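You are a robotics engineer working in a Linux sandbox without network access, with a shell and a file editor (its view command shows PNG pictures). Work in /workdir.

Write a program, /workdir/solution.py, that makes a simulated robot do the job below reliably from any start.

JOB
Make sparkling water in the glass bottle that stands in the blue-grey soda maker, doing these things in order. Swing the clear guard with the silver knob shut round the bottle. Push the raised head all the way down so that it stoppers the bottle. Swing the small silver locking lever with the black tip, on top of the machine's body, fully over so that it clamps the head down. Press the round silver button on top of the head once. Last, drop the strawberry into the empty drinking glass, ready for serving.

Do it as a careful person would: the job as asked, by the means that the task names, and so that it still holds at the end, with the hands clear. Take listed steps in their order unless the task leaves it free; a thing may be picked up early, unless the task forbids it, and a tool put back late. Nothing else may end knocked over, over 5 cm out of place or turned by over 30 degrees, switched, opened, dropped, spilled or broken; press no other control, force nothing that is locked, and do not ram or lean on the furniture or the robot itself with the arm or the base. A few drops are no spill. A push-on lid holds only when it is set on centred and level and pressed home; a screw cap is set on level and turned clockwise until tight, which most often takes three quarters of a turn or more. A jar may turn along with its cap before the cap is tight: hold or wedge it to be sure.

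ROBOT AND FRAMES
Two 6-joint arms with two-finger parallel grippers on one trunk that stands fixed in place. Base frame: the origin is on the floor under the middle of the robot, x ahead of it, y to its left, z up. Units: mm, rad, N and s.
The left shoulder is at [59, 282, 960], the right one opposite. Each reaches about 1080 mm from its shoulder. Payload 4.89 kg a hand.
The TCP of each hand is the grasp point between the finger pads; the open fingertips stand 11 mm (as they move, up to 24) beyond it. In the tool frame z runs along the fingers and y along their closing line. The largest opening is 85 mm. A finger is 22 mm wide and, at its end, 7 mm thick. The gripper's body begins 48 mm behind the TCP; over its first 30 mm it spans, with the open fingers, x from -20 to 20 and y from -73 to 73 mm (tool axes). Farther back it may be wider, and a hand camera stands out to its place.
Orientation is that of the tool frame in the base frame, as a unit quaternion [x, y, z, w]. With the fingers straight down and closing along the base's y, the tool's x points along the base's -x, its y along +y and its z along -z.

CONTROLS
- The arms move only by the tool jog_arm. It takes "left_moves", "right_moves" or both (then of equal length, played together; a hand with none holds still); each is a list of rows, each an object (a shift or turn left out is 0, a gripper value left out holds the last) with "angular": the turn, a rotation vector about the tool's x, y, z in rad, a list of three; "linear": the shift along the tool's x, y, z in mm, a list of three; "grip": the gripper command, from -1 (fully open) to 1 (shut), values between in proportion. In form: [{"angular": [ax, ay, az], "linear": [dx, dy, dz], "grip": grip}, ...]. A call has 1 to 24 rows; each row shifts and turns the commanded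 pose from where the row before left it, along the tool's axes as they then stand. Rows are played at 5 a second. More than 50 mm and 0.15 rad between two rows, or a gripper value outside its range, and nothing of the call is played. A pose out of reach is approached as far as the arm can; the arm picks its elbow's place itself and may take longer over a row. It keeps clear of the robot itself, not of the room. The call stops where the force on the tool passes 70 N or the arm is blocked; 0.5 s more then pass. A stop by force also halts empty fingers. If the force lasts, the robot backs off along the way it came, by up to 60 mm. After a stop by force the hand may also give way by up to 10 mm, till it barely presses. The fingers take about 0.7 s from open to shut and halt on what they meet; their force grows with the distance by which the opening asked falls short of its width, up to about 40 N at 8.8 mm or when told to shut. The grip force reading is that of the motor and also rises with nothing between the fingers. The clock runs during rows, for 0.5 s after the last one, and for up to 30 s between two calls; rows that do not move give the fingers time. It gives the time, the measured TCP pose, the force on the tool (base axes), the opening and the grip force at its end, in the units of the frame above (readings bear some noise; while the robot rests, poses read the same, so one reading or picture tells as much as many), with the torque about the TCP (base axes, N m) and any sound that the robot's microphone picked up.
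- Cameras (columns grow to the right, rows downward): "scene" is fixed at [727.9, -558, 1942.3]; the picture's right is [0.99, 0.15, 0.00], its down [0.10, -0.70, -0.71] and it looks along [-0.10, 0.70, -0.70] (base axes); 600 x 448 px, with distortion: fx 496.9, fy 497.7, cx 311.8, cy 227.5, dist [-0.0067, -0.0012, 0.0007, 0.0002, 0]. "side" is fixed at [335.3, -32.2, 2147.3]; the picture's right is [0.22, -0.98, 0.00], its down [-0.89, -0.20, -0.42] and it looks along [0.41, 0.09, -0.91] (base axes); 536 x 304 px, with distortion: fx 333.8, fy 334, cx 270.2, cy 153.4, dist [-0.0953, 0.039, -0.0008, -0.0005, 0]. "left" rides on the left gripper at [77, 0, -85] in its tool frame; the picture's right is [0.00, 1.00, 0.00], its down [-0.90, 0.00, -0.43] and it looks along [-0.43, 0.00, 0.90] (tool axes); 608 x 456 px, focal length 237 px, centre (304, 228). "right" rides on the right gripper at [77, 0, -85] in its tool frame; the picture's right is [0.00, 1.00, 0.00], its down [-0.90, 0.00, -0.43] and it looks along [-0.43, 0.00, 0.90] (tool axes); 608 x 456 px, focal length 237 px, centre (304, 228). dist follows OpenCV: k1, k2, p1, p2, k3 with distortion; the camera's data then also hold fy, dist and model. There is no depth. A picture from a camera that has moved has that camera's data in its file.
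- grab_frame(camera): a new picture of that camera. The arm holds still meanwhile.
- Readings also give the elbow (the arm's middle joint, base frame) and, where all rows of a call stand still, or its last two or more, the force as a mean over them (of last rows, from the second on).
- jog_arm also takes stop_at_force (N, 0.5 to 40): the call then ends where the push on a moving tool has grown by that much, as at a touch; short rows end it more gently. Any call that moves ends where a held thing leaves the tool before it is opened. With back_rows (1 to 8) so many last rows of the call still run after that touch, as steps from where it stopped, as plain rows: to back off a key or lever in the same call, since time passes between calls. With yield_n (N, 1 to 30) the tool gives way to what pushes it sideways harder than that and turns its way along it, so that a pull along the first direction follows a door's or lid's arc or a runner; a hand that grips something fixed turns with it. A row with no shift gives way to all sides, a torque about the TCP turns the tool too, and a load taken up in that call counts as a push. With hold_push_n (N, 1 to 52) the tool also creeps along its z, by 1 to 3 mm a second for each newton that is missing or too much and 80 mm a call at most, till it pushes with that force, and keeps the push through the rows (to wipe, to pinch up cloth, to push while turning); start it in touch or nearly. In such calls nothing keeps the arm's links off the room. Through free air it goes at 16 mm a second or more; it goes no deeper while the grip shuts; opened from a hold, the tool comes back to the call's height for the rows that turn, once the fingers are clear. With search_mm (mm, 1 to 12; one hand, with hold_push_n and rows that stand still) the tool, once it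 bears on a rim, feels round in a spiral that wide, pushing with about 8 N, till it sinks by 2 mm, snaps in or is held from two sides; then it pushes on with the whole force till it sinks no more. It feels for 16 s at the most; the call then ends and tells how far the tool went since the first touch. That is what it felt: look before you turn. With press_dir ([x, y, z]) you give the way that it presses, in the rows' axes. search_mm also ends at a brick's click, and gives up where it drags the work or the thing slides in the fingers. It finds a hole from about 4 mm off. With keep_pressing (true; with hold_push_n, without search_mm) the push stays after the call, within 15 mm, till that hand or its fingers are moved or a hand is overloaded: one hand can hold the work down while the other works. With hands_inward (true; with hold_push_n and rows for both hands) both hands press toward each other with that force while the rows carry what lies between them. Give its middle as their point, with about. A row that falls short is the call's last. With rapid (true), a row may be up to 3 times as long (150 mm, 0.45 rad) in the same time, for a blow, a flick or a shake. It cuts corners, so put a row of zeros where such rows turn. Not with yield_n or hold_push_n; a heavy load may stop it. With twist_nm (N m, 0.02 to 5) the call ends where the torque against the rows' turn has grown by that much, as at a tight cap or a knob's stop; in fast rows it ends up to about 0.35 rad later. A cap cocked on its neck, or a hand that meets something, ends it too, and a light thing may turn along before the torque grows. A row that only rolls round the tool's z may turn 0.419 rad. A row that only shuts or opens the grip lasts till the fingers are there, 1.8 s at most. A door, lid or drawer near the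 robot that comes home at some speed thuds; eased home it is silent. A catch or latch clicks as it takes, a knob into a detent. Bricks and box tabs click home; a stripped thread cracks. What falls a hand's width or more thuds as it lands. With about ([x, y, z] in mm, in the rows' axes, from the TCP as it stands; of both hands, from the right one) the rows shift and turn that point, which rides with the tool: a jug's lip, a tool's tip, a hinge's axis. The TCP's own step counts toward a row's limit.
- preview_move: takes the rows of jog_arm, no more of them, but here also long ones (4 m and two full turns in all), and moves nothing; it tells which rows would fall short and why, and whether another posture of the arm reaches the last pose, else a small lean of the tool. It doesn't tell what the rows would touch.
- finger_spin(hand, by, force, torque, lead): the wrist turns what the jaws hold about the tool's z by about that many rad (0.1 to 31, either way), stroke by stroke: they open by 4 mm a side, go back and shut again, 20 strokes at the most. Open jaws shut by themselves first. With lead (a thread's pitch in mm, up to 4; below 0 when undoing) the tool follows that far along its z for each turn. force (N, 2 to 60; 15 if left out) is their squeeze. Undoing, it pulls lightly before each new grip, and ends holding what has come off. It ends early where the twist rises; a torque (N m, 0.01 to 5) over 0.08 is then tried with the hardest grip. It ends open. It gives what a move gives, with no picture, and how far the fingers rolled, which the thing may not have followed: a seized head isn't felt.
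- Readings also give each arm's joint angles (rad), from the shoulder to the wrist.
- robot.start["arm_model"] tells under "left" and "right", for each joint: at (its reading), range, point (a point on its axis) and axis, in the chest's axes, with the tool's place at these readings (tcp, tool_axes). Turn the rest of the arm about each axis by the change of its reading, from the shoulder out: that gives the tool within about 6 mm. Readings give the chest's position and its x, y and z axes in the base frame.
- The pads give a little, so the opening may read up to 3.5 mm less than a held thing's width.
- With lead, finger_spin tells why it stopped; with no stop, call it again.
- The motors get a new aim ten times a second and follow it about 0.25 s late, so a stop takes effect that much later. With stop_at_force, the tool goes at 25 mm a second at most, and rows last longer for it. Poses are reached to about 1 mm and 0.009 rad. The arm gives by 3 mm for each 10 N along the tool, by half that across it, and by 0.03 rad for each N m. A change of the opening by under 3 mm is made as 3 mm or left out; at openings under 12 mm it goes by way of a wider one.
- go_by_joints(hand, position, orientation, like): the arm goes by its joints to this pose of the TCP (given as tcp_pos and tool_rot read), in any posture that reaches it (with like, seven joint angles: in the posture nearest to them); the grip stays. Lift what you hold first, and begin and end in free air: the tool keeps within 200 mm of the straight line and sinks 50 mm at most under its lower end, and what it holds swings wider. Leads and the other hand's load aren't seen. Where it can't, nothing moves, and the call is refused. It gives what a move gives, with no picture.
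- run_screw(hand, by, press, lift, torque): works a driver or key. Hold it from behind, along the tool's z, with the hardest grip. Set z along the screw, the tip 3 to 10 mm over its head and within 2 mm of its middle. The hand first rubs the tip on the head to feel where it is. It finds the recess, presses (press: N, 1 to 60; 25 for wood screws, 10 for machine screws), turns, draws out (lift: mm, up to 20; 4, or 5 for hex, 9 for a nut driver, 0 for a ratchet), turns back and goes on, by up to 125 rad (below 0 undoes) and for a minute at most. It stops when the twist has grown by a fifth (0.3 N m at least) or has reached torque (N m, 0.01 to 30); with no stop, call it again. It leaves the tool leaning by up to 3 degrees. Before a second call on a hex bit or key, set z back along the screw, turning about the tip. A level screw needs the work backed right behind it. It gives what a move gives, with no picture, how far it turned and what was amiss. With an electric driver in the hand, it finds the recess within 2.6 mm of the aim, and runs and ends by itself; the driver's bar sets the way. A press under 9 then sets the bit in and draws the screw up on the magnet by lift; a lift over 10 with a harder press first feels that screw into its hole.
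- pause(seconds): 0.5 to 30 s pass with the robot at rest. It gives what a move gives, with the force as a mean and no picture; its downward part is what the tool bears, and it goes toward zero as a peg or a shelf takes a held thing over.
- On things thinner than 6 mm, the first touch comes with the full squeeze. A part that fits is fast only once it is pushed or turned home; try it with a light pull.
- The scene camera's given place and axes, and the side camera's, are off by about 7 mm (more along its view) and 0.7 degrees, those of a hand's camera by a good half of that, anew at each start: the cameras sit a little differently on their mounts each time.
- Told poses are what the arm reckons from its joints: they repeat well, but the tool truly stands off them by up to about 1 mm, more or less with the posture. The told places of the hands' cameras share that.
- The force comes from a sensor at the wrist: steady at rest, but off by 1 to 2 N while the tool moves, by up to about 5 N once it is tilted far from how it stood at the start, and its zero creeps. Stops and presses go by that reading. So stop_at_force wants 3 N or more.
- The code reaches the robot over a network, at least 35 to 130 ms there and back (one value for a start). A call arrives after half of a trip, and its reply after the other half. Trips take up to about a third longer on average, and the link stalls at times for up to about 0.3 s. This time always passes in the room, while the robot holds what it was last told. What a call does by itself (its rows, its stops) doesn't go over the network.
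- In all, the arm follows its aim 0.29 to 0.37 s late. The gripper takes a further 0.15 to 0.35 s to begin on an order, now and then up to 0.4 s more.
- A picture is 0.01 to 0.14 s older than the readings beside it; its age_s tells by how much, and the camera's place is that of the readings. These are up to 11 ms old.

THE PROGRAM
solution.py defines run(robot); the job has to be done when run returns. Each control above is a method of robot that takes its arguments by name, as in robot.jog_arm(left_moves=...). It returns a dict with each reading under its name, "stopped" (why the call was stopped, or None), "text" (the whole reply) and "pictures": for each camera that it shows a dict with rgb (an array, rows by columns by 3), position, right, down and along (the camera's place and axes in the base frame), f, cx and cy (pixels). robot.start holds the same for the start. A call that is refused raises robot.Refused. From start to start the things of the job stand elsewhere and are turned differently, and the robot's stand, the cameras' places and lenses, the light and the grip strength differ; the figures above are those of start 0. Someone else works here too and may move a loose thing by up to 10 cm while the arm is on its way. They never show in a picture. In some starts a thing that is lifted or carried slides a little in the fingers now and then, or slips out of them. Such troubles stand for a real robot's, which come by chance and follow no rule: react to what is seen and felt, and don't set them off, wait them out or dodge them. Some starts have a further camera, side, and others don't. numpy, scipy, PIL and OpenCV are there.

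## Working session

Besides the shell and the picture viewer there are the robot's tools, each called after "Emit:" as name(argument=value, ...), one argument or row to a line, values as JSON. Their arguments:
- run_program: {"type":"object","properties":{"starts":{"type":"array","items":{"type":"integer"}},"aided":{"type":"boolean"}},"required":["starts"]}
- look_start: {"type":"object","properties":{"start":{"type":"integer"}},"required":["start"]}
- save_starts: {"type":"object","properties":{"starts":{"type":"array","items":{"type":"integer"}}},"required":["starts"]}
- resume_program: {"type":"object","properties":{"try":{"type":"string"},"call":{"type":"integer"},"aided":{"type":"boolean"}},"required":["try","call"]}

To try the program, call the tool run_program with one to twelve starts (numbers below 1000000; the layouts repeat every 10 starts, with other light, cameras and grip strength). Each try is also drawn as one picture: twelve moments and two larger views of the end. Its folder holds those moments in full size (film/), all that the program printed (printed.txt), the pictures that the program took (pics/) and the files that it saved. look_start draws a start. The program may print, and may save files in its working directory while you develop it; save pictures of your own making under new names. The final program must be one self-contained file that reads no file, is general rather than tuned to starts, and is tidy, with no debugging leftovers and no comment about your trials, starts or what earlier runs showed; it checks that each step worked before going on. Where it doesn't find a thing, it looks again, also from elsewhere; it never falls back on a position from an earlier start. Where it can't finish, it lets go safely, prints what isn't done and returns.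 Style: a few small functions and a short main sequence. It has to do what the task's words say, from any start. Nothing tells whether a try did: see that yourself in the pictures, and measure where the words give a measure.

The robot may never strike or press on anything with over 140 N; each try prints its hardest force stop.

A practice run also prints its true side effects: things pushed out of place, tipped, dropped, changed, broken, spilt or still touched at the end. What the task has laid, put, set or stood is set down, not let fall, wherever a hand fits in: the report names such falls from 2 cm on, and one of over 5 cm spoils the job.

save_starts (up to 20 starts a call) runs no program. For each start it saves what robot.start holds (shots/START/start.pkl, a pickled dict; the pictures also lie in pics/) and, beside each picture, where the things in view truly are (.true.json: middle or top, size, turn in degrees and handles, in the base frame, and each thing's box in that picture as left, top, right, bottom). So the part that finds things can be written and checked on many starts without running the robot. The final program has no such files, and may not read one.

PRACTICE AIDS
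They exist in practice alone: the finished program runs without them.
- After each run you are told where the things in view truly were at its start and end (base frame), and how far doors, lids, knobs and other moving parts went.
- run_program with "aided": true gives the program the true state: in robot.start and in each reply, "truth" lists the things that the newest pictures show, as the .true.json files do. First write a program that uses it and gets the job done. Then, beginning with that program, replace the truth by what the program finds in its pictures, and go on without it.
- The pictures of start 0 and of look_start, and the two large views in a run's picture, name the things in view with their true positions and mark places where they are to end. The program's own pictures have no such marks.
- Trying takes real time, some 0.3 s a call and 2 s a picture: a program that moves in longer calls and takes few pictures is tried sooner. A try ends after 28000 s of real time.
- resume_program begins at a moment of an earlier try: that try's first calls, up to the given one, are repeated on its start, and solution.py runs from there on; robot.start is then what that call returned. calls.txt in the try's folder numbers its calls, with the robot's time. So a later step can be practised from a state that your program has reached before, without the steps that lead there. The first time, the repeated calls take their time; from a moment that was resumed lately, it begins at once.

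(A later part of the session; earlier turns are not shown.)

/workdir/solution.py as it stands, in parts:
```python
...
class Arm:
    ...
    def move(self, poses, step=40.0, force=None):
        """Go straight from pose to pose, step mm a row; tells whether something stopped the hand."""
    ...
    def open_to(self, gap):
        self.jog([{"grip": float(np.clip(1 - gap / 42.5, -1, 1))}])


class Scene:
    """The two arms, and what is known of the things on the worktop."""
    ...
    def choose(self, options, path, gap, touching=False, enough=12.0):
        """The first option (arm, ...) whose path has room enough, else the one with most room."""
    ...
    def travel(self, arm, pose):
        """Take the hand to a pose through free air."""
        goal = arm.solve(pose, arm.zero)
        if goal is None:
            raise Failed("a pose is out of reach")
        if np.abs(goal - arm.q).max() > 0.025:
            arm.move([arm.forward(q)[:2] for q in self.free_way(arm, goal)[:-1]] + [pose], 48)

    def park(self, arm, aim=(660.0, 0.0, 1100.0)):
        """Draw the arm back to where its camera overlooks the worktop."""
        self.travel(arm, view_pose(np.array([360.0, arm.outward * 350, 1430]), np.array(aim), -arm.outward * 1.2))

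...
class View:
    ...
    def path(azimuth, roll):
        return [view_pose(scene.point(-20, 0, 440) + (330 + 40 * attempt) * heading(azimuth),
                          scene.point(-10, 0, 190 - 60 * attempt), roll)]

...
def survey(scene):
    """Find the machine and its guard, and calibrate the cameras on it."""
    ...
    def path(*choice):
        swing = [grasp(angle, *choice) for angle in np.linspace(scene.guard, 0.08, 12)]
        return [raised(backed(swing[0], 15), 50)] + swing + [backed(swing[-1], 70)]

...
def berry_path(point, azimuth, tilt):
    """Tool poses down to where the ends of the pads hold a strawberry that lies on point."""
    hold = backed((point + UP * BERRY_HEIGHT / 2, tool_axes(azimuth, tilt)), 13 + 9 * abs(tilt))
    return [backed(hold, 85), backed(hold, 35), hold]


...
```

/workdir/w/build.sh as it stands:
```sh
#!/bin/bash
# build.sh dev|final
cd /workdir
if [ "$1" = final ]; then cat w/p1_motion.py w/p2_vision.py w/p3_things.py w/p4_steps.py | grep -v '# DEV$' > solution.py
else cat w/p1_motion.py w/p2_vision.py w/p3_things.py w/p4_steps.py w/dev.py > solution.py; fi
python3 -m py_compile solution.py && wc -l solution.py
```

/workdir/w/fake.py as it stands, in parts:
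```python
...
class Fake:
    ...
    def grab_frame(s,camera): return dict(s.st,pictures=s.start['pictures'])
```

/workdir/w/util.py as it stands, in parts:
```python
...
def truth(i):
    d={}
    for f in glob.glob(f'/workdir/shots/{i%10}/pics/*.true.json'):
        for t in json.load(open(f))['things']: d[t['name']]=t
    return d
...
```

```bash
cd /workdir && cat w/p2_vision.py && cat w/p3_things.py
```

```text
# ---------------------------------------------------------------- pictures

class View:
    """A picture and its camera; mount is that camera's shift and turn from where it is told to be."""

    def __init__(self, picture, mount):
        self.rgb, self.mount = np.asarray(picture["rgb"], np.float32)[..., :3], mount
        self.position = np.array(picture["position"], float)
        self.axes = np.column_stack([picture[key] for key in ("right", "down", "along")])
        self.focal = np.array([picture["f"], picture.get("fy", picture["f"])])
        self.middle = np.array([picture["cx"], picture["cy"]]) - 0.5
        self.radial = picture.get("dist", [0.0, 0.0])[:2]
        red, green, blue = cv2.split(cv2.GaussianBlur(self.rgb, (0, 0), 0.7) + 10)
        self.cool = green + blue - 2 * red
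        self.teal = np.log(green / red)

    def camera(self, mount=None):
        mount = self.mount if mount is None else mount
        return self.position + self.axes @ mount[:3], self.axes @ turn(mount[3:])

    def pixels(self, points, mount=None):
        position, axes = self.camera(mount)
        local = (points - position) @ axes
        flat = local[..., :2] / np.maximum(local[..., 2:], 1.0)
        square = np.minimum((flat ** 2).sum(-1, keepdims=True), 2.0)
        return self.middle + self.focal * flat * (1 + self.radial[0] * square + self.radial[1] * square ** 2)


def sample(image, pixels, outside=np.nan):
    """The image's values at pixels (column, row)."""
    return ndimage.map_coordinates(image, np.moveaxis(pixels[..., ::-1], -1, 0), order=1, cval=outside)


# ---------------------------------------------------------------- finding the machine

def rounded_box(low, high, radius):
    """Points whose hull is a box with rounded edges."""
    low, high = np.array(low, float) + radius, np.array(high, float) - radius
    spokes = np.array([unit(d) for d in product((0, 1, 2), repeat=3) if any(d)])
    return np.vstack([np.where(corner, high, low) + radius * spokes * (2 * np.array(corner) - 1)
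                      for corner in product((0, 1), repeat=3)])


def machine_parts(lift):
    """The machine's foot, walls, top, head and the head's bracket, each as the points of its hull."""
    return [rounded_box((-145, -64, 0), (55, 64, 21), 8),
            rounded_box((-143, -64.5, 10), (-20, -54, 225), 1),
            rounded_box((-143, 54, 10), (-20, 64.5, 225), 1),
            rounded_box((-143, -64.5, 226), (-72, 64.5, 270), 9),
            rounded_box((-69, -65, 226.5), (49, 65, 269), 12) + UP * lift,
            rounded_box((-132, -16, 270), (-40, 16, 296), 5) + UP * lift]


def rough_poses(views, lift):
    """The likeliest machine poses: those that put its parts where the pictures are blue-grey."""
    cell, corner, shape = 20.0, np.array([200.0, -700.0, 700.0]), (55, 70, 45)
    grid = corner + cell * np.moveaxis(np.indices(shape), 0, -1)
    votes = 0.0
    for view in views:
        colour = np.clip((view.teal - np.percentile(view.teal, 85)) / 0.1, 0, 1)
        votes = votes + sample(cv2.GaussianBlur(colour, (0, 0), 3), view.pixels(grid), 0.0)
    inside = np.vstack([part.min(0) + np.array(list(product((0.12, 0.5, 0.88), repeat=3))) * np.ptp(part, axis=0)
                        for part in machine_parts(lift)])
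    found = []
    for yaw in np.radians(np.arange(0, 360, 15)):
        steps = np.rint(placed(inside, np.array([0, 0, 0, yaw])) / cell).astype(int) + (9, 9, 0)
        score = sum(votes[i:i + 37, j:j + 52, k:k + 21] for i, j, k in steps)
        best = np.unravel_index(score.argmax(), score.shape)
        found.append((score.max(), np.r_[corner + cell * np.add(best, (9, 9, 0)), yaw]))
    return [pose for _, pose in sorted(found, key=lambda item: -item[0])[:3]]


def outline(view, pose, parts):
    """Points on the machine's outline in a view (machine coordinates), and the outward normals there."""
    flats = [view.pixels(placed(part, pose)).astype(np.float32) for part in parts]
    rings = [cv2.convexHull(flat, returnPoints=False)[:, 0] for flat in flats]
    hulls, points, normals = [flat[ring] for flat, ring in zip(flats, rings)], [], []
    for part, flat, ring in zip(parts[:-1], flats, rings):  # the bracket only hides other edges
        for a, b in zip(ring, np.roll(ring, -1)):
            edge = flat[b] - flat[a]
            for share in np.linspace(0, 1, min(int(np.linalg.norm(edge) / 4), 60) + 2)[1:-1]:
                normal = unit([edge[1], -edge[0]])
                beyond = tuple((flat[a] + share * edge + 3 * normal).tolist())
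                if all(cv2.pointPolygonTest(hull, beyond, False) < 0 for hull in hulls):
                    points.append(part[a] + share * (part[b] - part[a]))
                    normals.append(normal)
    return np.reshape(points, (-1, 3)), np.reshape(normals, (-1, 2))


def match_outline(view, pose, parts, reach):
    """Outline points, their normals, and where along these the picture's blue-grey ends."""
    points, normals = outline(view, pose, parts)
    start, offsets = view.pixels(placed(points, pose)), np.arange(-reach, reach + 0.1, 0.25)
    line = start[:, None] + offsets[:, None] * normals[:, None]
    drop = np.nan_to_num(sample(view.cool, line - normals[:, None]) - sample(view.cool, line + normals[:, None]))
    drop *= sample(view.teal, line - 2.5 * normals[:, None], -1.0) > np.percentile(view.teal, 80)
    best = drop.argmax(1)
    seen = (drop.max(1) > 12) & (best > 0) & (best < len(offsets) - 1)
    in_picture = np.isfinite(sample(view.cool, start)).sum()
    return points[seen], normals[seen], line[np.arange(len(line)), best][seen], in_picture


def fit_machine(views, pose, lift, calibrate=False):
    """Refine the pose on the outlines, with calibrate the cameras' mounts too; also gives the share that fits."""
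    parts = machine_parts(lift)
    mounts = list({id(view.mount): view.mount for view in views}.values()) if calibrate else []
    spread = np.tile([2.5, 2.5, 3.0, 0.005, 0.005, 0.005], len(mounts))

    def misses(state):
        for k, mount in enumerate(mounts):
            mount[:] = state[4 + 6 * k:10 + 6 * k]
        return np.concatenate([((view.pixels(placed(points, state[:4])) - seen) * normals).sum(1)
                               for view, (points, normals, seen, _) in zip(views, matches)])

    state = np.concatenate([pose] + mounts)
    for reach in (14, 10, 7, 4, 3, 2):
        matches = [match_outline(view, state[:4], parts, reach) for view in views]
        if sum(len(match[0]) for match in matches) < 30:
            return pose, 0.0
        state = optimize.least_squares(lambda s: np.r_[misses(s) / (0.2 * reach), 2 * s[4:] / spread], state,
                                       loss="soft_l1", x_scale="jac", max_nfev=15).x
    return state[:4], np.sum(np.abs(misses(state)) < 1.0) / max(sum(match[3] for match in matches), 200)


# ---------------------------------------------------------------- finding the other things

CELL = 1.5


def worktop_grid(scene, height):
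    """Points at this height over all of the worktop that the hands reach."""
    x, y = np.meshgrid(np.arange(250, 1050, CELL), np.arange(-550, 550, CELL), indexing="ij")
    return np.stack([x, y, np.full(x.shape, scene.machine[2] + height)], -1)


def peak(scores):
    """The cell that the views' score maps agree on best, and its score."""
    score = np.tensordot([0.3, 0.7], np.sort(scores, axis=0)[-2:], 1)
    best = np.unravel_index(score.argmax(), score.shape)
    NOTE("peak", round(score.max(), 2), "next", round(score[np.hypot(*(np.indices(score.shape).T - best).T) > 33].max(), 2), np.array([s[best] for s in scores]))  # DEV
    return best, score[best]


def find_glass(scene, views):
    """The middle of the glass's foot, found by its bright rim; None where no rim shows."""
    grid, scores = worktop_grid(scene, GLASS_HEIGHT - 2), []
    free = distance_to([box((-145, -65, 0), (55, 65, 200), scene.machine)], grid) > 20
    for view in views:
        pale, score = sample(np.log(view.rgb[..., 2] + 20), view.pixels(grid)), 0.0
        for angle in np.linspace(0, 2 * np.pi, 32, endpoint=False):
            inner, rim, outer = (np.roll(pale, np.rint(-heading(angle)[:2] * radius / CELL).astype(int), (0, 1))
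                                 for radius in GLASS_RADIUS + np.array([-6, 0, 6]))
            score += np.nan_to_num(np.clip((rim - np.maximum(inner, outer)) / 0.1, 0, 1)) / 32
        scores.append(cv2.GaussianBlur(score, (0, 0), 0.8) * free)
    best, score = peak(scores)
    return np.r_[grid[best][:2], scene.machine[2]] if score > 0.48 else None


def berry_colours(view):
    """Masks of the strawberry's red and of its leaves' green."""
    red, green, blue = cv2.split(cv2.GaussianBlur(view.rgb, (0, 0), 0.7))
    return (((red > 1.9 * green + 5) & (red > 1.9 * blue + 5)).astype(np.float32),
            ((green > 1.05 * red) & (green > 1.3 * blue + 3)).astype(np.float32))


def find_berry(scene, views):
    """The point under the strawberry and the bearing of its leaves, each None where it isn't seen."""
    grid = worktop_grid(scene, BERRY_HEIGHT / 2)
    maps = [[sample(mask, view.pixels(grid), 0.0) for mask in berry_colours(view)] for view in views]
    scores = [cv2.blur(red, (15, 15)) - 1.5 * cv2.blur(red, (61, 61)) for red, _ in maps]
    best, score = peak(scores)
    if score < 0.48:
        return None, None
    near = np.linalg.norm(grid - grid[best], axis=-1) < 32
    trust = [(s[best] > 0.45) / np.linalg.norm(view.position - grid[best]) ** 3 for s, view in zip(scores, views)]
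    red, green = np.average([[mask[near] for mask in masks] for masks in maps], axis=0, weights=trust)
    middle = np.average(grid[near], axis=0, weights=red + 0.5 * green)
    leaves = np.average(grid[near], axis=0, weights=green) - middle if green.sum() > 4 else np.zeros(3)
    return np.r_[middle[:2], scene.machine[2]], bearing(leaves) if np.linalg.norm(leaves) > 7 else None


def find_guard(scene, views):
    """How far the guard is open, found by the glints of its silver knob; None where no knob shows."""
    angles = np.radians(np.arange(0, 121))
    knobs, scores = np.array([scene.knob(angle) for angle in angles]), []
    spots = np.array([(x, y) for x, y in product(range(-8, 9, 2), repeat=2) if x * x + y * y <= 72])
    for view in views:
        grey = np.log(view.rgb.mean(-1) + 20)
        busy = np.minimum(*(np.abs(cv2.Sobel(grey, cv2.CV_32F, *order)) for order in ((1, 0), (0, 1))))
        scores.append(sample(busy, view.pixels(knobs[:, None] + spots @ view.axes.T[:2]), 0.15).mean(1))
    score = np.exp(np.mean(np.log(np.add(scores, 0.01)), axis=0))
    NOTE("guard", np.degrees(angles[score.argmax()]).round(), score.max().round(2), "next", score[np.abs(angles - angles[score.argmax()]) > 0.25].max().round(2))  # DEV
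    return angles[score.argmax()] if score.max() > 0.25 else None


def is_bare(scene, point):
    """Whether the pictures show plain wood round this point of the worktop."""
    patch = point + np.array([(x, y, 0) for x, y in product(range(-30, 31, 6), repeat=2)])
    colours = [[sample(view.rgb[..., k], view.pixels(patch), 0.0) for k in range(3)] for view in scene.views]
    return sum(np.all((red > 1.4 * blue) & (green > 0.6 * red) & (red > 70)) for red, green, blue in colours) >= 2


# ---------------------------------------------------------------- looking

def observe(scene, more=(), calibrate=False):
    """Look with all cameras and bring the scene up to date; gives the names of the things that were seen."""
    scene.views = views = [scene.picture(camera) for camera in scene.mounts] + list(more)
    guesses = rough_poses(views, scene.lift) + ([] if scene.machine is None else [scene.machine])
    pose, share = max((fit_machine(views, guess, scene.lift) for guess in guesses), key=lambda fit: fit[1])
    if calibrate:
        pose, share = fit_machine(views, pose, scene.lift, calibrate)
    elif scene.machine is not None:
        pose[2] = scene.machine[2]
    scene.seen = set()
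    NOTE("machine", pose * [1, 1, 1, 57.3], "share", round(share, 2))  # DEV
    if share > 0.2:
        scene.machine = pose
        scene.seen.add("machine")
    if scene.machine is not None:
        glass, (berry, leaves) = find_glass(scene, views), find_berry(scene, views)
        NOTE("glass", glass, "berry", berry, leaves and round(np.degrees(leaves)))  # DEV
        if glass is not None:
            scene.glass = glass
            scene.seen.add("glass")
        if berry is not None:
            scene.berry, scene.leaves = berry, leaves
            scene.seen.add("strawberry")
    return scene.seen


def look_closer(scene, attempt=0):
    """Two views of the machine and its surroundings from each hand, from new places at each attempt."""
    def path(azimuth, roll):
        return [view_pose(scene.point(-20, 0, 440) + (330 + 40 * attempt) * heading(azimuth),
                          scene.point(-10, 0, 190 - 60 * attempt), roll)]

    views = []
    for arm in scene.arms:
        toward = bearing(arm.points[1] - scene.machine[:3])
        for swing, way in ((0.15, 1), (-0.6, -1)):
            options = [(arm, toward + arm.outward * (swing - 0.25 * attempt) * share, arm.outward * way * roll)
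                       for share in (1, 0.5) for roll in (1.5, 1.0, 0.5, 0.0)]
            scene.travel(arm, path(*scene.choose(options, path, arm.gap, enough=40)[1:])[0])
            views.append(scene.picture(arm.side))
        scene.park(arm)
    return views


def survey(scene):
    """Find the machine and its guard, and calibrate the cameras on it."""
    for aim in ((660, 0, 1100), (660, 200, 1000), (660, -200, 1000)):
        for arm in scene.arms:
            scene.park(arm, aim)
        if "machine" in observe(scene):
            break
    else:
        raise Failed("the soda maker was not found")
    for attempt in range(3):
        if "machine" in observe(scene, look_closer(scene, attempt), calibrate=True):
            scene.guard = find_guard(scene, scene.views)
            if scene.guard is not None:
                return
    raise Failed("the guard's knob was not found")


def search(scene, *things):
    """Make sure that the latest look shows these things, looking again and from elsewhere where it doesn't."""
    for attempt in range(4):
        if scene.seen.issuperset(things):
            return
        for arm in scene.arms:
            scene.park(arm)
        observe(scene, look_closer(scene, attempt - 1) if attempt else ())
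    if not scene.seen.issuperset(things):
        raise Failed("the " + " and the ".join(set(things) - scene.seen) + " could not be found")


def line_up(scene, arm, thing, path, choice):
    """Bring the hand to the start of a path to a thing; tells whether the thing is then still seen there."""
    scene.park(scene.other(arm))
    scene.travel(arm, path(*choice)[0])
    return thing in observe(scene) and np.linalg.norm(path(*choice)[0][0] - arm.pos) < 12


def approach(scene, options, path, gap):
    """Line a hand up for one of the optional paths at the machine; gives the arm and the option."""
    for _ in range(4):
        search(scene, "machine")
        arm, *choice = scene.choose(options, path, gap, touching=True)
        arm.open_to(gap)
        if line_up(scene, arm, "machine", path, choice):
            return arm, choice
    raise Failed("the hand could not be lined up with the machine")
```

```bash
cd /workdir && cat w/p4_steps.py && cat w/dev.py && cat w/fake.py && cat w/t7.py && cat w/util.py
```

```text
# ---------------------------------------------------------------- the soda maker

def shut_guard(scene):
    """Take the guard by its knob and ease it shut."""
    def grasp(angle, tilt, roll):
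        return backed((scene.knob(angle), tool_axes(scene.machine[3] - angle, tilt, roll)), 17)

    def path(*choice):
        swing = [grasp(angle, *choice) for angle in np.linspace(scene.guard, 0.08, 12)]
        return [raised(backed(swing[0], 15), 50)] + swing + [backed(swing[-1], 70)]

    options = list(product(scene.arms, (0.6, 0.4, 0.8, 1.0), (0.0, np.pi)))
    for _ in range(4):
        clear_guard_swing(scene)
        arm, choice = approach(scene, options, path, 45)
        if in_guard_swing(scene, scene.berry, BERRY_RADIUS):
            continue
        start, *swing, _ = path(*choice)
        if not arm.move([start, swing[0]], 5, force=6):
            arm.open_to(KNOB_WIDTH - 4)
            if abs(arm.gap - KNOB_WIDTH) < 3 and not arm.move(swing, 5, force=15):
                arm.move([grasp(-0.07, *choice)], 1.5, force=6)
            arm.open_to(45)
        scene.guard = min(np.linspace(0, scene.guard, 30), key=lambda a: np.linalg.norm(grasp(a, *choice)[0] - arm.pos))
        arm.move([backed((arm.pos, arm.axes), 70)])
        scene.park(arm)
        observe(scene)
        scene.guard = find_guard(scene, scene.views)
        if scene.guard is None:
            survey(scene)
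        if scene.guard < 0.07:
            return
    raise Failed("the guard does not stay shut")


def lower_head(scene):
    """Push the head down to its stop with the shut fingertips, beside the button."""
    def press(height, side, swing, tilt):
        return fingertip_pose(scene.point(18, side, height), tool_axes(scene.machine[3] + swing, tilt), -UP)

    def path(*choice):
        return [press(HEAD_TOP + scene.lift + 30, *choice), press(HEAD_TOP + scene.lift, *choice)]

    options = list(product(scene.arms, (-38, 38), (0.0, 0.6, -0.6, 1.2, -1.2), (0.8, 1.0)))
    arm, choice = approach(scene, options, path, 0)
    if not arm.move([path(*choice)[0], press(HEAD_TOP + 10, *choice)], 5, force=20):
        arm.move([press(HEAD_TOP - 12, *choice)], 1.5, force=14)
    scene.lift = max(arm.pos[2] - press(HEAD_TOP, *choice)[0][2], 0.0)
    NOTE("lift", arm.pos[2] - press(HEAD_TOP, *choice)[0][2])  # DEV
    arm.move([raised((arm.pos, arm.axes), 50)])
    if scene.lift > 5:
        raise Failed(f"the head stopped {scene.lift:.0f} mm short")


def lock_head(scene):
    """Push the lever's black tip round its arc until it comes up against its stop."""
    def push(angle, swing, tilt, roll):
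        yaw = scene.machine[3]
        point = (scene.point(*LEVER_PIVOT, PADDLE_HEIGHT) + PADDLE_RADIUS * heading(yaw + angle)
                 + 3 * heading(yaw + angle + np.pi / 2))
        return fingertip_pose(point, tool_axes(yaw + np.pi / 2 + swing, tilt, roll), heading(yaw - np.pi / 4))

    def path(*choice):
        arc = [push(angle, *choice) for angle in np.linspace(1.83, 0.12, 13)]
        return [raised(arc[0], 50)] + arc

    options = list(product(scene.arms[::-1], (0.0, -0.3, 0.3), (0.7, 0.9, 0.5), (np.pi / 2, -np.pi / 2)))
    for _ in range(3):
        arm, choice = approach(scene, options, path, 0)
        felt = arm.move(path(*choice), 4, force=8) or arm.move([push(-0.2, *choice)], 1.2, force=5)
        outward = heading(scene.machine[3] + np.pi / 2)
        short = (arm.pos - push(0, *choice)[0]) @ outward
        NOTE("lever", felt, short)  # DEV
        clear = arm.pos + 8 * outward, arm.axes
        arm.move([clear, raised(clear, 50)], 15)
        if felt and abs(short) < 5:
            return
    raise Failed("the lever did not come up against its stop")


def press_button(scene):
    """Press the button, once, until it bottoms."""
    def press(height, swing, tilt, roll):
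        return fingertip_pose(scene.point(0, 0, height), tool_axes(scene.machine[3] + swing, tilt, roll), -UP)

    def path(*choice):
        return [press(BUTTON_TOP + 55, *choice), press(BUTTON_TOP + 8, *choice)]

    options = list(product(scene.arms[::-1], (np.pi / 2, 0.8, 0.0, -0.8), (0.7, 0.9), (np.pi / 2, -np.pi / 2)))
    arm, choice = approach(scene, options, path, 0)
    arm.move(path(*choice), 15)
    felt = arm.move([press(BUTTON_TOP - 10, *choice)], 1.2, force=6)
    depth = press(BUTTON_TOP, *choice)[0][2] - arm.pos[2]
    NOTE("button", felt, depth, arm.clicked)  # DEV
    pressed = arm.clicked or (felt and 0 < depth < 5)
    arm.move([path(*choice)[0]], 15)
    scene.park(arm)
    observe(scene)
    if not pressed:
        raise Failed("the button did not click")


# ---------------------------------------------------------------- the strawberry

def berry_path(point, azimuth, tilt):
    """Tool poses down to where the ends of the pads hold a strawberry that lies on point."""
    hold = backed((point + UP * BERRY_HEIGHT / 2, tool_axes(azimuth, tilt)), 13 + 9 * abs(tilt))
    return [backed(hold, 85), backed(hold, 35), hold]


def hand_options(arms, along):
    """Ways (arm, azimuth, tilt) to hold a hand, the upright ones that close across a bearing first."""
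    options = product(arms, along + np.radians(np.arange(0, 360, 15)), (0.0, 0.25, -0.25, 0.45, -0.45))
    return sorted(options, key=lambda o: round(abs(np.sin(o[1] - along)) + abs(o[2]), 2) + 0.1 * np.cos(o[1]))


def pinch(arm):
    """Close on the strawberry a millimetre at a time, each time from farther open: the jaws take no small steps."""
    for gap in range(40, 24, -1):
        arm.open_to(gap + 5)
        arm.open_to(gap)
        if arm.squeeze > 1.6:
            return


def keep_hold(arm):
    """Renew a grip on the strawberry that has gone slack; tells whether the strawberry is held."""
    if 22 < arm.gap < 42 and arm.squeeze < 0.6:
        arm.open_to(arm.gap - 4)
    return arm.gap > 15 and arm.squeeze >= 0.6


def pick_berry(scene, arms):
    """Take the strawberry lightly with one of the arms and lift it; gives that arm, or None after a miss."""
    def path(*choice):
        return berry_path(scene.berry, *choice)

    arm, *choice = scene.choose(hand_options(arms, np.pi if scene.leaves is None else scene.leaves), path, 54)
    arm.open_to(54)
    if not line_up(scene, arm, "strawberry", path, choice):
        return None
    start, near, hold = path(*choice)
    arm.move([start, near], 20)
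    if not arm.move([hold], 4, force=5):
        pinch(arm)
    if not arm.move([near], 6) and keep_hold(arm):
        arm.move([start], 15)
        return arm
    withdraw(scene, arm)
    return None


def withdraw(scene, arm):
    """Open the fingers, draw them back and look at what they have left."""
    arm.open_to(max(arm.gap, 48))
    arm.move([backed((arm.pos, arm.axes), 70)], 20)
    observe(scene)


def in_guard_swing(scene, point, radius):
    """Whether the guard, in shutting, would come near a thing of that radius on this point of the worktop."""
    swept = scene.guard_boxes(np.linspace(0, scene.guard, 40))
    return distance_to(swept, point + UP * 20) < radius + 5


def set_down(scene, arm):
    """Lay the held strawberry on a bare place close by, out of the guard's swing."""
    def path(k):
        hold = backed((spots[k] + UP * BERRY_HEIGHT / 2, arm.axes), 12)
        return [backed(hold, 85), backed(hold, 15), hold]

    below = np.r_[(arm.pos + 98 * arm.axes[:, 2])[:2], scene.machine[2]]
    spots = [below + length * heading(angle) for length in (40, 60, 80, 110, 150) for angle in np.arange(0, 6.2, 0.3)]
    spots = [spot for spot in spots if not in_guard_swing(scene, spot, 45) and is_bare(scene, spot)]
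    start, near, hold = path(scene.choose([(arm, k) for k in range(len(spots))], path, 48, enough=25)[1])
    scene.travel(arm, start)
    if keep_hold(arm) and not arm.move([near], 15):
        arm.move([hold], 2, force=3)
    withdraw(scene, arm)


def clear_guard_swing(scene):
    """Set the strawberry aside if the guard would sweep it along."""
    for _ in range(6):
        search(scene, "strawberry", "glass")
        if in_guard_swing(scene, scene.glass, GLASS_RADIUS):
            raise Failed("the glass stands in the guard's way")
        if not in_guard_swing(scene, scene.berry, BERRY_RADIUS):
            return
        arm = pick_berry(scene, scene.arms)
        if arm:
            set_down(scene, arm)
    raise Failed("the strawberry still lies in the guard's way")


def release_path(scene, azimuth, tilt):
    """Tool poses down to where the fingertips are just above the glass's rim."""
    return berry_path(scene.glass + UP * GLASS_HEIGHT, azimuth, tilt)


def drop_into_glass(scene, arm):
    """Carry the held strawberry to the glass and let go over its rim."""
    def path(*choice):
        return release_path(scene, *choice)

    for _ in range(4):
        held = bearing(arm.axes[:, 0])
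        options = sorted(hand_options([arm], held), key=lambda o: 4 * abs(o[2]) - np.cos(o[1] - held))
        choice = scene.choose(options, path, 48, touching=True)[1:]
        lined_up = line_up(scene, arm, "glass", path, choice)
        if not keep_hold(arm):
            return withdraw(scene, arm)
        if lined_up:
            start, near, release = path(*choice)
            if not arm.move([start, near], 15) and not arm.move([release], 4, force=4):
                observe(scene)
                if np.linalg.norm(path(*choice)[2][0] - arm.pos) < 8:
                    return withdraw(scene, arm)
            arm.move([start], 15)
    return set_down(scene, arm)


def look_into_glass(scene, arm):
    """Look from straight above the glass, where its wall hides nothing."""
    def path(height, roll):
        return [view_pose(scene.glass + UP * height, scene.glass, roll)]

    rolls = sorted(np.arange(0, 6.2, 0.3), key=lambda roll: -path(300, roll)[0][1][:, 0] @ arm.axes[:, 0])
    options = product([arm], (300, 380, 460), rolls)
    scene.travel(arm, path(*scene.choose(options, path, arm.gap, enough=25)[1:])[0])
    observe(scene)


def serve_berry(scene):
    """Get the strawberry into the glass, taking it up again wherever it lands."""
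    for _ in range(8):
        search(scene, "strawberry", "glass")
        if np.linalg.norm(scene.berry - scene.glass) < GLASS_RADIUS - 5:
            return
        arms = [arm for arm in sorted(scene.arms, key=lambda arm: -arm.outward * scene.glass[1])
                if any(arm.postures(release_path(scene, *way)) for _, *way in hand_options([arm], np.pi))]
        arm = pick_berry(scene, arms)
        if arm:
            drop_into_glass(scene, arm)
            look_into_glass(scene, arm)
    raise Failed("the strawberry did not end up in the glass")


# ---------------------------------------------------------------- the job

def let_go(scene):
    """Leave both hands empty and clear of the work."""
    for arm in scene.arms:
        if keep_hold(arm):
            set_down(scene, arm)
        scene.park(arm)


def run(robot):
    scene = Scene(robot)
    steps = [(survey, "find the soda maker"), (shut_guard, "shut the guard"), (lower_head, "push the head down"),
             (lock_head, "swing the locking lever over"), (press_button, "press the button"),
             (serve_berry, "drop the strawberry into the glass")]
    try:
        while steps:
            NOTE("=====", steps[0][1])  # DEV
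            steps[0][0](scene)
            steps.pop(0)
    except (Failed, robot.Refused) as trouble:
        print(f"Stopped: {trouble}. Not done: " + ", ".join(name for _, name in steps) + ".")
    try:
        let_go(scene)
    except (Failed, robot.Refused) as trouble:
        print(f"Not done: clear the hands ({trouble}).")


_LOG = open("log.txt", "w")
np.set_printoptions(precision=2, suppress=True, linewidth=200)


def NOTE(*a):
    print(*a, file=_LOG, flush=True)


def LOG(arm, r):
    extra = [l[:170] for l in r["text"].split("\n") if not l.startswith(("left_", "right_", "chest", "t:", "left joints", "right joints"))]
    NOTE("  t", r["t"], arm.side[0], arm.pos, "F", r[arm.side + "_force"], "gap", arm.gap, arm.squeeze, *extra)
"""Kinematic stand-in for the robot, for checking plans offline."""
import pickle, numpy as np, cv2
from scipy.spatial.transform import Rotation
from util import truth
class Fake:
    Refused=RuntimeError
    def __init__(s,i,ns):
        s.start=pickle.load(open(f'/workdir/shots/{i}/start.pkl','rb')); s.start['truth']=list(truth(i).values())
        s.st={k:v for k,v in s.start.items() if k!='pictures'}; s.arm={k:ns['Arm'](s,k) for k in('left','right')}; s.rows=0
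    def jog_arm(s,left_moves=None,right_moves=None,**kw):
        side='left' if left_moves else 'right'; a=s.arm[side]
        for r in left_moves or right_moves:
            s.rows+=1
            assert np.linalg.norm(r.get('linear',0))<=50 and np.linalg.norm(r.get('angular',0))<=.15
            a.pos=a.pos+a.axes@np.array(r.get('linear',[0,0,0.]));a.axes=a.axes@cv2.Rodrigues(np.array(r.get('angular',[0,0,0.])))[0]
            if 'grip' in r: s.st[side+'_finger_gap']=42.5*(1-r['grip'])
            q=a.solve((a.pos,a.axes),a.q)
            if q is None: print('   fake: out of comfortable reach',side,a.pos)
            else: a.q=q
        s.st[side+'_tcp_pos']=a.pos;s.st[side+'_tool_rot']=Rotation.from_matrix(a.axes).as_quat();s.st[side+'_joint angles']=np.insert(a.q,2,0)
        return dict(s.st)
    def grab_frame(s,camera): return dict(s.st,pictures=s.start['pictures'])
"""Plans of all steps offline, with the true places."""
import sys,time; sys.path.insert(0,'w')
import numpy as np
from fake import Fake
from util import truth
ns={};exec(open('solution.py').read(),ns)
ns['NOTE']=lambda *a: print('    ',*a) if a[0] in('choose',) or (a[0]=='way' and a[3]>0) else None
ns['LOG']=lambda *a:None
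for i in map(int,sys.argv[1:]):
    t=time.time();f=Fake(i,ns);f.st.update(stopped=None,text='');print('== start',i)
    T=truth(i);sc=ns['Scene'](f)
    M=np.r_[T['soda maker button']['centre'][:2],952,np.radians(135)]
    sc.machine=M;sc.guard=np.pi/2;sc.glass=np.r_[T['juice glass']['centre'][:2],952.];sc.berry=np.r_[T['strawberry']['centre'][:2],952.];sc.leaves=np.radians(T['strawberry']['yaw'])
    ns['observe']=lambda *a,**k:sc.seen; sc.seen={'machine','glass','strawberry'}
    ns['find_guard']=lambda *a:0.0
    ns['clear_guard_swing']=lambda *a:None
    ns['in_guard_swing']=lambda *a:False
    ns['keep_hold']=lambda a:True
    def look(s,a,f=ns['look_into_glass']): f(s,a); s.berry=s.glass.copy()
    ns['look_into_glass']=look
    for a in sc.arms: sc.park(a)
    for name in('shut_guard','lower_head','lock_head','press_button','serve_berry'):
        print('  ',name)
        try: ns[name](sc)
        except ns['Failed'] as e: print('     Failed',e)
        if name=='lower_head': sc.lift=0
    print('rows',f.rows,'cpu',round(time.time()-t,1))
import sys; sys.path.insert(0,'/workdir/w')
import json, numpy as np, cv2, pickle, glob
from lib0 import unit, UP
np.set_printoptions(precision=2,suppress=True,linewidth=160)
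def load(f):
    j=json.load(open(f.replace('.png','.json')))
    j={k:(np.array(v) if isinstance(v,list) else v) for k,v in j.items()}
    j['rgb']=cv2.imread(f)[:,:,::-1].copy(); return j
def proj(c,P):
    d=np.asarray(P,float)-c['position']
    x=d@c['right']/(d@c['along']); y=d@c['down']/(d@c['along'])
    if 'dist' in c:
        k1,k2,p1,p2,k3=c['dist'];r=x*x+y*y;g=1+k1*r+k2*r*r+k3*r**3
        x,y=x*g+2*p1*x*y+p2*(r+2*x*x),y*g+p1*(r+2*y*y)+2*p2*x*y
    return np.stack([c['cx']+c['f']*x,c['cy']+c.get('fy',c['f'])*y],-1)
def truth(i):
    d={}
    for f in glob.glob(f'/workdir/shots/{i%10}/pics/*.true.json'):
        for t in json.load(open(f))['things']: d[t['name']]=t
    return d
def mframe(i):
    B=np.array(truth(i)['soda maker button']['centre']);B[2]=952
    u=unit([-1,1,0]);v=np.cross(UP,u)
    return B,np.array([u,v,UP])
def rect(c,i,axis,val,ra,rb,s=3,g=20):
    B,A=mframe(i)
    a=np.arange(ra[0],ra[1],1/s);b=np.arange(rb[1],rb[0],-1/s)
    aa,bb=np.meshgrid(a,b);L=[aa,bb];L.insert(axis,aa*0+val)
    uv=proj(c,B+np.stack(L,-1)@A).astype(np.float32)
    im=cv2.remap(c['rgb'],uv[...,0],uv[...,1],cv2.INTER_CUBIC)
    im=(255*(im/255.)**0.75).astype(np.uint8);o=im.copy()
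    for x in range(-400,600,g):
        if ra[0]<=x<ra[1]:
            X=int((x-ra[0])*s);cv2.line(o,(X,0),(X,im.shape[0]),(255,255,0),1);cv2.putText(im,str(x),(X+2,12),0,.4,(255,0,0),1);cv2.putText(o,str(x),(X+2,12),0,.4,(255,0,0),1)
        if rb[0]<=x<rb[1]:
            Y=int((rb[1]-x)*s);cv2.line(o,(0,Y),(im.shape[1],Y),(255,255,0),1);cv2.putText(im,str(x),(2,Y-2),0,.4,(255,0,0),1);cv2.putText(o,str(x),(2,Y-2),0,.4,(255,0,0),1)
    return cv2.addWeighted(im,.7,o,.3,0)
def hcat(L):
    H=max(i.shape[0] for i in L)
    return np.hstack([np.pad(i,((0,H-i.shape[0]),(0,4),(0,0))) for i in L])
def vcat(L):
    W=max(i.shape[1] for i in L)
    return np.vstack([np.pad(i,((0,4),(0,W-i.shape[1]),(0,0))) for i in L])
def save(f,im): cv2.imwrite(f,np.ascontiguousarray(im[:,:,::-1]))
def views(i,run='007'):
    fs=sorted(glob.glob(f'/workdir/runs/{run}_start{i}/pics/*.png'))
    out=[]
    for f in fs:
        if '/000_' in f: continue
        c=load(f); c['name']=f.split('_')[-1][:-4]; out.append(c)
    return out
```

```bash
cd /workdir && ls runs && ls runs/015_start41 runs/015_start41/pics | head -100 && cat runs/015_start41/log.txt | cut -c1-200 | tail -70
```

```text
002_start0
003_start0
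004_start0
005_start0
006_start0
007_start0
007_start1
007_start2
007_start3
007_start4
007_start5
007_start6
007_start7
007_start8
007_start9
008_start20
008_start25
009_start30
009_start34
009_start35
010_start30
011_start30
012_start30
013_start30
014_start30
015_start41
015_start42
015_start43
015_start45
015_start46
015_start47
016_start30
017_start30
018_start30
runs/015_start41:
calls.txt
film
film.png
log.txt
pics
printed.txt
solution.py

runs/015_start41/pics:
000_left.json
000_left.png
000_right.json
000_right.png
000_scene.json
000_scene.png
000_side.json
000_side.png
004_scene.json
004_scene.png
005_right.json
005_right.png
006_left.json
006_left.png
007_side.json
007_side.png
010_left.json
010_left.png
013_left.json
013_left.png
017_right.json
017_right.png
020_right.json
020_right.png
022_scene.json
022_scene.png
023_right.json
023_right.png
024_left.json
024_left.png
025_side.json
025_side.png
031_scene.json
031_scene.png
032_right.json
032_right.png
033_left.json
033_left.png
034_side.json
034_side.png
047_scene.json
047_scene.png
048_right.json
048_right.png
049_left.json
049_left.png
050_side.json
050_side.png
054_scene.json
054_scene.png
055_right.json
055_right.png
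056_left.json
056_left.png
057_side.json
057_side.png
068_scene.json
068_scene.png
069_right.json
069_right.png
070_left.json
070_left.png
071_side.json
071_side.png
080_scene.json
080_scene.png
081_right.json
081_right.png
082_left.json
082_left.png
083_side.json
083_side.png
091_scene.json
091_scene.png
092_right.json
092_right.png
093_left.json
093_left.png
094_side.json
094_side.png
097_scene.json
097_scene.png
098_right.json
098_right.png
099_left.json
099_left.png
100_side.json
100_side.png
128_scene.json
128_scene.png
  t 134.1 r [ 728.4   50.1 1255.4] F [0.0, -0.2, 0.4] gap 0.0 20.2
  t 137.6 r [ 728.7   50.1 1244.2] F [0.7, 0.4, 2.0] gap 0.0 19.9 heard: click stopped in row 15 (right hand): the force on the tool changed by as much as was asked; the commanded pose now lies on the
button True 3.3111008195389786 True
  t 139.2 r [ 728.6   49.9 1301.7] F [0.1, -0.1, -0.4] gap 0.0 20.2
way right shift 0.0 [0. 0. 0.] rows 26
  t 144.7 r [ 478.1 -306.6 1382. ] F [0.2, -0.2, -0.5] gap 0.0 19.9
  t 145.9 r [ 457.  -310.1 1386.2] F [0.2, -0.1, -0.8] gap 0.0 20.4
machine [735.18  56.08 952.15 134.28] share 0.84
peak 0.79 next 0.35 [0.53 0.4  0.9  0.41]
peak 0.82 next 0.32 [0.76 0.78 0.7  0.84]
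glass [584.5  -46.   952.15] berry [498.44  75.89 952.15] 73
===== drop the strawberry into the glass
choose right [4.42 0.  ] room 43
  t 149.2 r [ 456.9 -310.  1386.4] F [0.5, 0.1, -0.8] gap 54.4 0.2
way right shift 0.0 [0. 0. 0.] rows 18
  t 153.6 r [ 496.2   75.5 1063.6] F [-0.2, -0.1, 0.1] gap 54.4 0.0
machine [734.68  55.24 952.15 135.28] share 0.59
peak 0.6 next 0.31 [0.75 0.25 0.05 0.16]
peak 0.77 next 0.32 [0.75 0.78 0.63 0.  ]
glass [587.5  -44.5  952.15] berry [499.17  74.43 952.15] None
  t 158.0 r [ 499.4   74.7 1014.8] F [0.1, -0.2, 0.3] gap 54.4 0.0
  t 160.5 r [499.6  74.8 979.4] F [-0.3, -0.4, 0.6] gap 54.4 0.1
  t 161.9 r [499.6  74.8 979.4] F [-0.3, -0.7, 0.4] gap 45.1 0.0
  t 163.2 r [499.6  74.8 979.4] F [-0.2, -0.4, 0.6] gap 40.3 0.1
  t 164.8 r [499.6  74.8 979.4] F [-0.3, -0.6, 0.4] gap 44.5 0.0
  t 166.2 r [499.6  74.8 979.4] F [-0.4, -0.6, 0.2] gap 39.2 0.1
  t 167.8 r [499.6  74.8 979.4] F [-0.5, -0.2, 0.3] gap 43.2 0.0
  t 169.1 r [499.6  74.8 979.4] F [-0.3, -0.3, 0.3] gap 38.4 0.1
  t 170.8 r [499.6  74.8 979.4] F [-0.2, -0.5, 0.3] gap 42.4 0.0
  t 171.9 r [499.6  74.8 979.4] F [-0.2, -0.5, 0.5] gap 37.1 0.1
  t 173.5 r [499.6  74.8 979.4] F [-0.2, -0.2, 0.2] gap 41.3 0.0
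  t 174.8 r [499.6  74.8 979.4] F [-0.2, -0.3, 0.3] gap 36.5 0.1
  t 176.5 r [499.6  74.8 979.4] F [-0.1, -0.8, 0.2] gap 40.3 0.1
  t 177.6 r [499.6  74.8 979.4] F [-0.2, -0.5, 0.2] gap 35.2 0.1
  t 179.2 r [499.6  74.8 979.4] F [-0.2, -0.6, 0.1] gap 39.7 0.0
  t 180.6 r [499.6  74.8 979.4] F [-0.4, -0.5, 0.1] gap 34.4 0.0
  t 182.2 r [499.6  74.8 979.4] F [-0.3, -0.3, 0.4] gap 38.4 0.0
  t 183.5 r [499.6  74.8 979.4] F [-0.3, -0.4, 0.3] gap 33.6 0.2
  t 185.2 r [499.6  74.8 979.4] F [-0.5, -0.5, 0.4] gap 37.6 0.1
  t 186.5 r [499.6  74.8 979.4] F [-0.1, -0.5, 0.3] gap 32.8 2.2
  t 188.4 r [ 499.    74.5 1015.4] F [-0.3, -0.3, -0.4] gap 32.8 1.8
  t 190.0 r [ 498.7   74.2 1064.3] F [-0.1, -0.3, -0.5] gap 32.8 2.6
choose right [-1.86  0.  ] room 26
way right shift 0.0 [0. 0. 0.] rows 4
  t 191.5 r [ 586.7  -44.3 1154.9] F [-0.2, -0.2, -0.1] gap 32.8 2.2
machine [735.1   55.33 952.15 134.31] share 0.62
peak 0.8 next 0.33 [0.53 0.58 0.89 0.04]
peak 0.49 next 0.47 [ 0.7 -0.   0.   0. ]
glass [584.5  -46.   952.15] berry [548.89 133.13 952.15] None
  t 195.4 r [ 584.8  -46.8 1104.6] F [0.0, 0.0, 0.3] gap 32.8 2.2
  t 197.9 r [ 584.1  -46.1 1069.9] F [0.3, -0.1, 0.1] gap 32.8 1.7
machine [735.02  55.46 952.15 134.44] share 0.58
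peak 0.58 next 0.3 [0.28 0.32 0.69 0.03]
peak 0.54 next 0.36 [ 0.78 -0.36  0.    0.  ]
glass [583.   -46.   952.15] berry [565.85  32.38 952.15] None
  t 202.0 r [ 584.2  -46.1 1069.8] F [0.3, 0.0, 0.4] gap 48.3 0.1
  t 203.6 r [ 583.9  -46.2 1139.7] F [-0.1, -0.4, -0.3] gap 48.3 0.2
machine [735.16  55.51 952.15 134.41] share 0.63
peak 0.83 next 0.31 [0.53 0.68 0.89 0.04]
peak 0.61 next 0.33 [0.2  0.78 0.   0.  ]
glass [584.5  -46.   952.15] berry [582.96 -37.81 952.15] None
choose right [300.    1.2] room 33
way right shift 0.0 [0. 0. 0.] rows 8
  t 208.2 r [ 565.2    4.9 1150.8] F [0.2, -0.1, 0.3] gap 48.3 0.0
machine [734.97  55.87 952.15 134.62] share 0.68
peak 0.85 next 0.37 [0.53 0.75 0.9  0.16]
peak 0.52 next 0.33 [0.09 0.7  0.   0.  ]
glass [584.5  -46.   952.15] berry [573.17 -43.25 952.15] None
way right shift 0.0 [0. 0. 0.] rows 18
  t 215.0 r [ 460.7 -312.4 1386.2] F [0.2, 0.3, -0.7] gap 48.3 0.0
```

```bash
cd /workdir; cat w/t12.py; cat w/pinch.py
```

```text
import sys; sys.path.insert(0,'w')
from util import *
ns={};exec(open('solution.py').read(),ns);globals().update({k:v for k,v in ns.items() if k[0]!='_'})
print([truth(i)['strawberry']['size'] for i in range(10)])
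rows=[]
for i in range(10):
    T=truth(i)['strawberry'];B=np.array(T['centre']);yaw=np.radians(T['yaw']);R=turn(UP*yaw)
    for c in views(i):
        if c['name'] not in('left','right'):continue
        v=View(c,np.zeros(6));red,green=berry_colours(v);u=v.pixels(B)
        yy,xx=np.indices(red.shape);d=np.linalg.norm(B-v.position);near=np.hypot(xx-u[0],yy-u[1])<40*237/d*1.3
        if (red*near).sum()<30:continue
        w=(red+green)*near;m=np.array([(xx*w).sum(),(yy*w).sum()])/w.sum()
        g=green*near
        if g.sum()<3: print(i,'no green, view dir',(unit(v.position-B)@R).round(2));continue
        gm=np.array([(xx*g).sum(),(yy*g).sum()])/g.sum()
        J=np.array([v.pixels(B+R[:,k])-u for k in range(3)]).T
        rows.append((J,gm-m,i,unit(v.position-B)@R,g.sum()/w.sum()))
A=np.vstack([r[0]/np.linalg.norm(r[0]) for r in rows]);b=np.concatenate([r[1]/np.linalg.norm(r[0]) for r in rows])
x=np.linalg.lstsq(A,b,rcond=None)[0];print('leaves offset',x,len(rows))
for h in (0,x[2]):
    e=[np.degrees(bearing(np.linalg.solve(r[0][:,:2],r[1]-h*r[0][:,2]))) for r in rows]
    print(h,np.round(e).astype(int),np.std(e))
import sys,re,glob
for d in sys.argv[1:]:
    L=[l for l in open(d+'/log.txt') if l.startswith('  t ')]
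    R=[]
    for l in L:
        m=re.match(r'  t ([\d.]+) (\w) \[(.*?)\] F (\[.*?\]) gap ([\d.]+) ([\d.]+)(.*)',l)
        R.append((float(m[1]),m[2],[float(x) for x in m[3].split()],float(m[5]),float(m[6]),'left the' in m[7]))
    i=0
    while i<len(R)-2:
        if R[i][2][2]<990 and 44<R[i][3]<46.5 and 39<R[i+1][3]<41.5:
            j=i;g=40;s=[]
            while j+1<len(R) and abs(R[j+1][2][2]-R[i][2][2])<3 and R[j][3]<47:
                s.append(f"{g}:{R[j+1][3]}/{R[j+1][4]}{'!' if R[j+1][5] or R[j][5] else ''}({R[j+1][0]-R[j][0]:.1f})");g-=1;j+=2
            print(d[-7:],R[i][1],' '.join(s[-5:]),'| lift',R[j][3],R[j][4],'LOST' if R[j][5] else '')
            i=j
        i+=1
```

```bash
cd /workdir && tail -50 runs/018_start30/solution.py; head -5 runs/018_start30/calls.txt; python3 w/t12.py
```

```text
import numpy as np
def run(robot):
    def g(x):
        r=robot.jog_arm(right_moves=[{"grip":1-x/42.5}])
        return f"{r['right_finger_gap']}/{r['right_grasp_force']}{'!' if r['stopped'] else ''}"
    def p():
        r=robot.pause(seconds=1.0)
        return f">{r['right_finger_gap']}/{r['right_grasp_force']}"
    for x,back in ((28.5,48),(29,36),(29.5,48)):
        out=[]
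        for k in range(10):
            g(back);out.append(g(x)+p())
        print(x,back,*out)
    g(50)
1 3.5 s jog_arm
2 7.1 s jog_arm
3 7.2 s grab_frame
4 7.4 s grab_frame
5 7.5 s grab_frame
[[39.0, 34.0, 29.0], [39.0, 34.0, 29.0], [39.0, 34.0, 29.0], [39.0, 34.0, 29.0], [39.0, 34.0, 29.0], [39.0, 34.0, 29.0], [39.0, 34.0, 29.0], [39.0, 34.0, 29.0], [39.0, 34.0, 29.0], [39.0, 34.0, 29.0]]
0 no green, view dir [0.   0.68 0.74]
0 no green, view dir [-0.35  0.46  0.82]
1 no green, view dir [-0.69  0.09  0.72]
1 no green, view dir [-0.32  0.08  0.95]
1 no green, view dir [-0.55 -0.28  0.79]
2 no green, view dir [ 0.05 -0.61  0.79]
2 no green, view dir [-0.26 -0.52  0.82]
2 no green, view dir [-0.15  0.55  0.82]
3 no green, view dir [-0.66 -0.2   0.72]
3 no green, view dir [ 0.41 -0.52  0.75]
3 no green, view dir [-0.33 -0.35  0.88]
3 no green, view dir [-0.59  0.04  0.81]
3 no green, view dir [ 0.02 -0.44  0.9 ]
4 no green, view dir [-0.5   0.52  0.69]
4 no green, view dir [-0.19  0.28  0.94]
4 no green, view dir [-0.59  0.07  0.8 ]
5 no green, view dir [0.07 0.71 0.7 ]
5 no green, view dir [0.19 0.45 0.87]
5 no green, view dir [-0.21  0.61  0.76]
6 no green, view dir [-0.01 -0.33  0.94]
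6 no green, view dir [0.15 0.69 0.71]
7 no green, view dir [-0.26 -0.43  0.87]
7 no green, view dir [-0.62 -0.29  0.72]
8 no green, view dir [-0.46  0.46  0.76]
8 no green, view dir [ 0.05 -0.01  1.  ]
8 no green, view dir [-0.25  0.19  0.95]
9 no green, view dir [-0.59 -0.25  0.77]
9 no green, view dir [-0.12 -0.3   0.95]
9 no green, view dir [-0.46  0.09  0.89]
leaves offset [17.13  0.17  8.1 ] 28
0 [ 16  -1  14 -16 -13  -9  -2 -22   9  -9  15 -14  -6   1  13  -3  11  12 -30   0 -14  10  12  -3  10  26  18  11] 13.407629812680376
8.09621753242956 [ 1  0 -2 -7  0 -4 -2 -2  2 -4  4 -1  1 -4  1  3 -1 -1  2  1  2  2  3  2  1  4  6  4] 2.9166095287594884
```

```bash
cd /workdir && w/build.sh dev && cat >> solution.py <<'EOF'


def run(robot):
    scene = Scene(robot)
    survey(scene)
    T = {t["name"]: t for t in robot.start["truth"]}["strawberry"]
    B = np.r_[T["centre"][:2], 952.0]
    arm = scene.arms[1]
    arm.open_to(54)
    out = []
    for az in np.radians(np.arange(105, 300, 22.5)):
        try:
            start, near, hold = berry_path(B, az, 0.0)
            scene.choose([(arm, az, 0.0)], lambda *c: berry_path(B, *c), 54)
            scene.travel(arm, start)
        except Failed:
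            continue
        a = robot.grab_frame(camera="right")["pictures"]["right"]
        arm.move([near], 20); arm.move([hold], 6, force=5)
        b = robot.grab_frame(camera="right")["pictures"]["right"]
        out.append((az, T, a, b, arm.pos, arm.axes, scene.mounts["right"]))
        arm.move([start], 20)
    import pickle
    pickle.dump(out, open("exp.pkl", "wb"))
    scene.park(arm)
EOF
python3 -c "
import sys; sys.path.insert(0,'w')
from util import *
for i in range(10): t=truth(i)['strawberry']; print(i,t['centre'],t['yaw'], truth(i)['juice glass']['centre'],truth(i)['soda maker button']['centre'])"
```

```text
881 solution.py
0 [559.0, 24.0, 967.0] 152.0 [696.0, -120.0, 997.0] [771.0, 21.0, 1377.0]
1 [499.0, 74.0, 967.0] 79.0 [585.0, -45.0, 997.0] [735.0, 57.0, 1377.0]
2 [436.0, -3.0, 967.0] -173.0 [611.0, -92.0, 997.0] [700.0, 21.0, 1377.0]
3 [598.0, -21.0, 967.0] -74.0 [464.0, -23.0, 997.0] [700.0, 21.0, 1377.0]
4 [601.0, 71.0, 967.0] 106.0 [797.0, -114.0, 997.0] [806.0, 57.0, 1377.0]
5 [608.0, 58.0, 967.0] 154.0 [684.0, -145.0, 997.0] [735.0, -14.0, 1377.0]
6 [521.0, 169.0, 967.0] -166.0 [695.0, -145.0, 997.0] [665.0, 57.0, 1377.0]
7 [556.0, -153.0, 967.0] -118.0 [502.0, -57.0, 997.0] [735.0, -14.0, 1377.0]
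8 [441.0, 37.0, 967.0] 123.0 [748.0, -218.0, 997.0] [735.0, -14.0, 1377.0]
9 [570.0, 28.0, 967.0] -80.0 [614.0, -179.0, 997.0] [735.0, -14.0, 1377.0]
```

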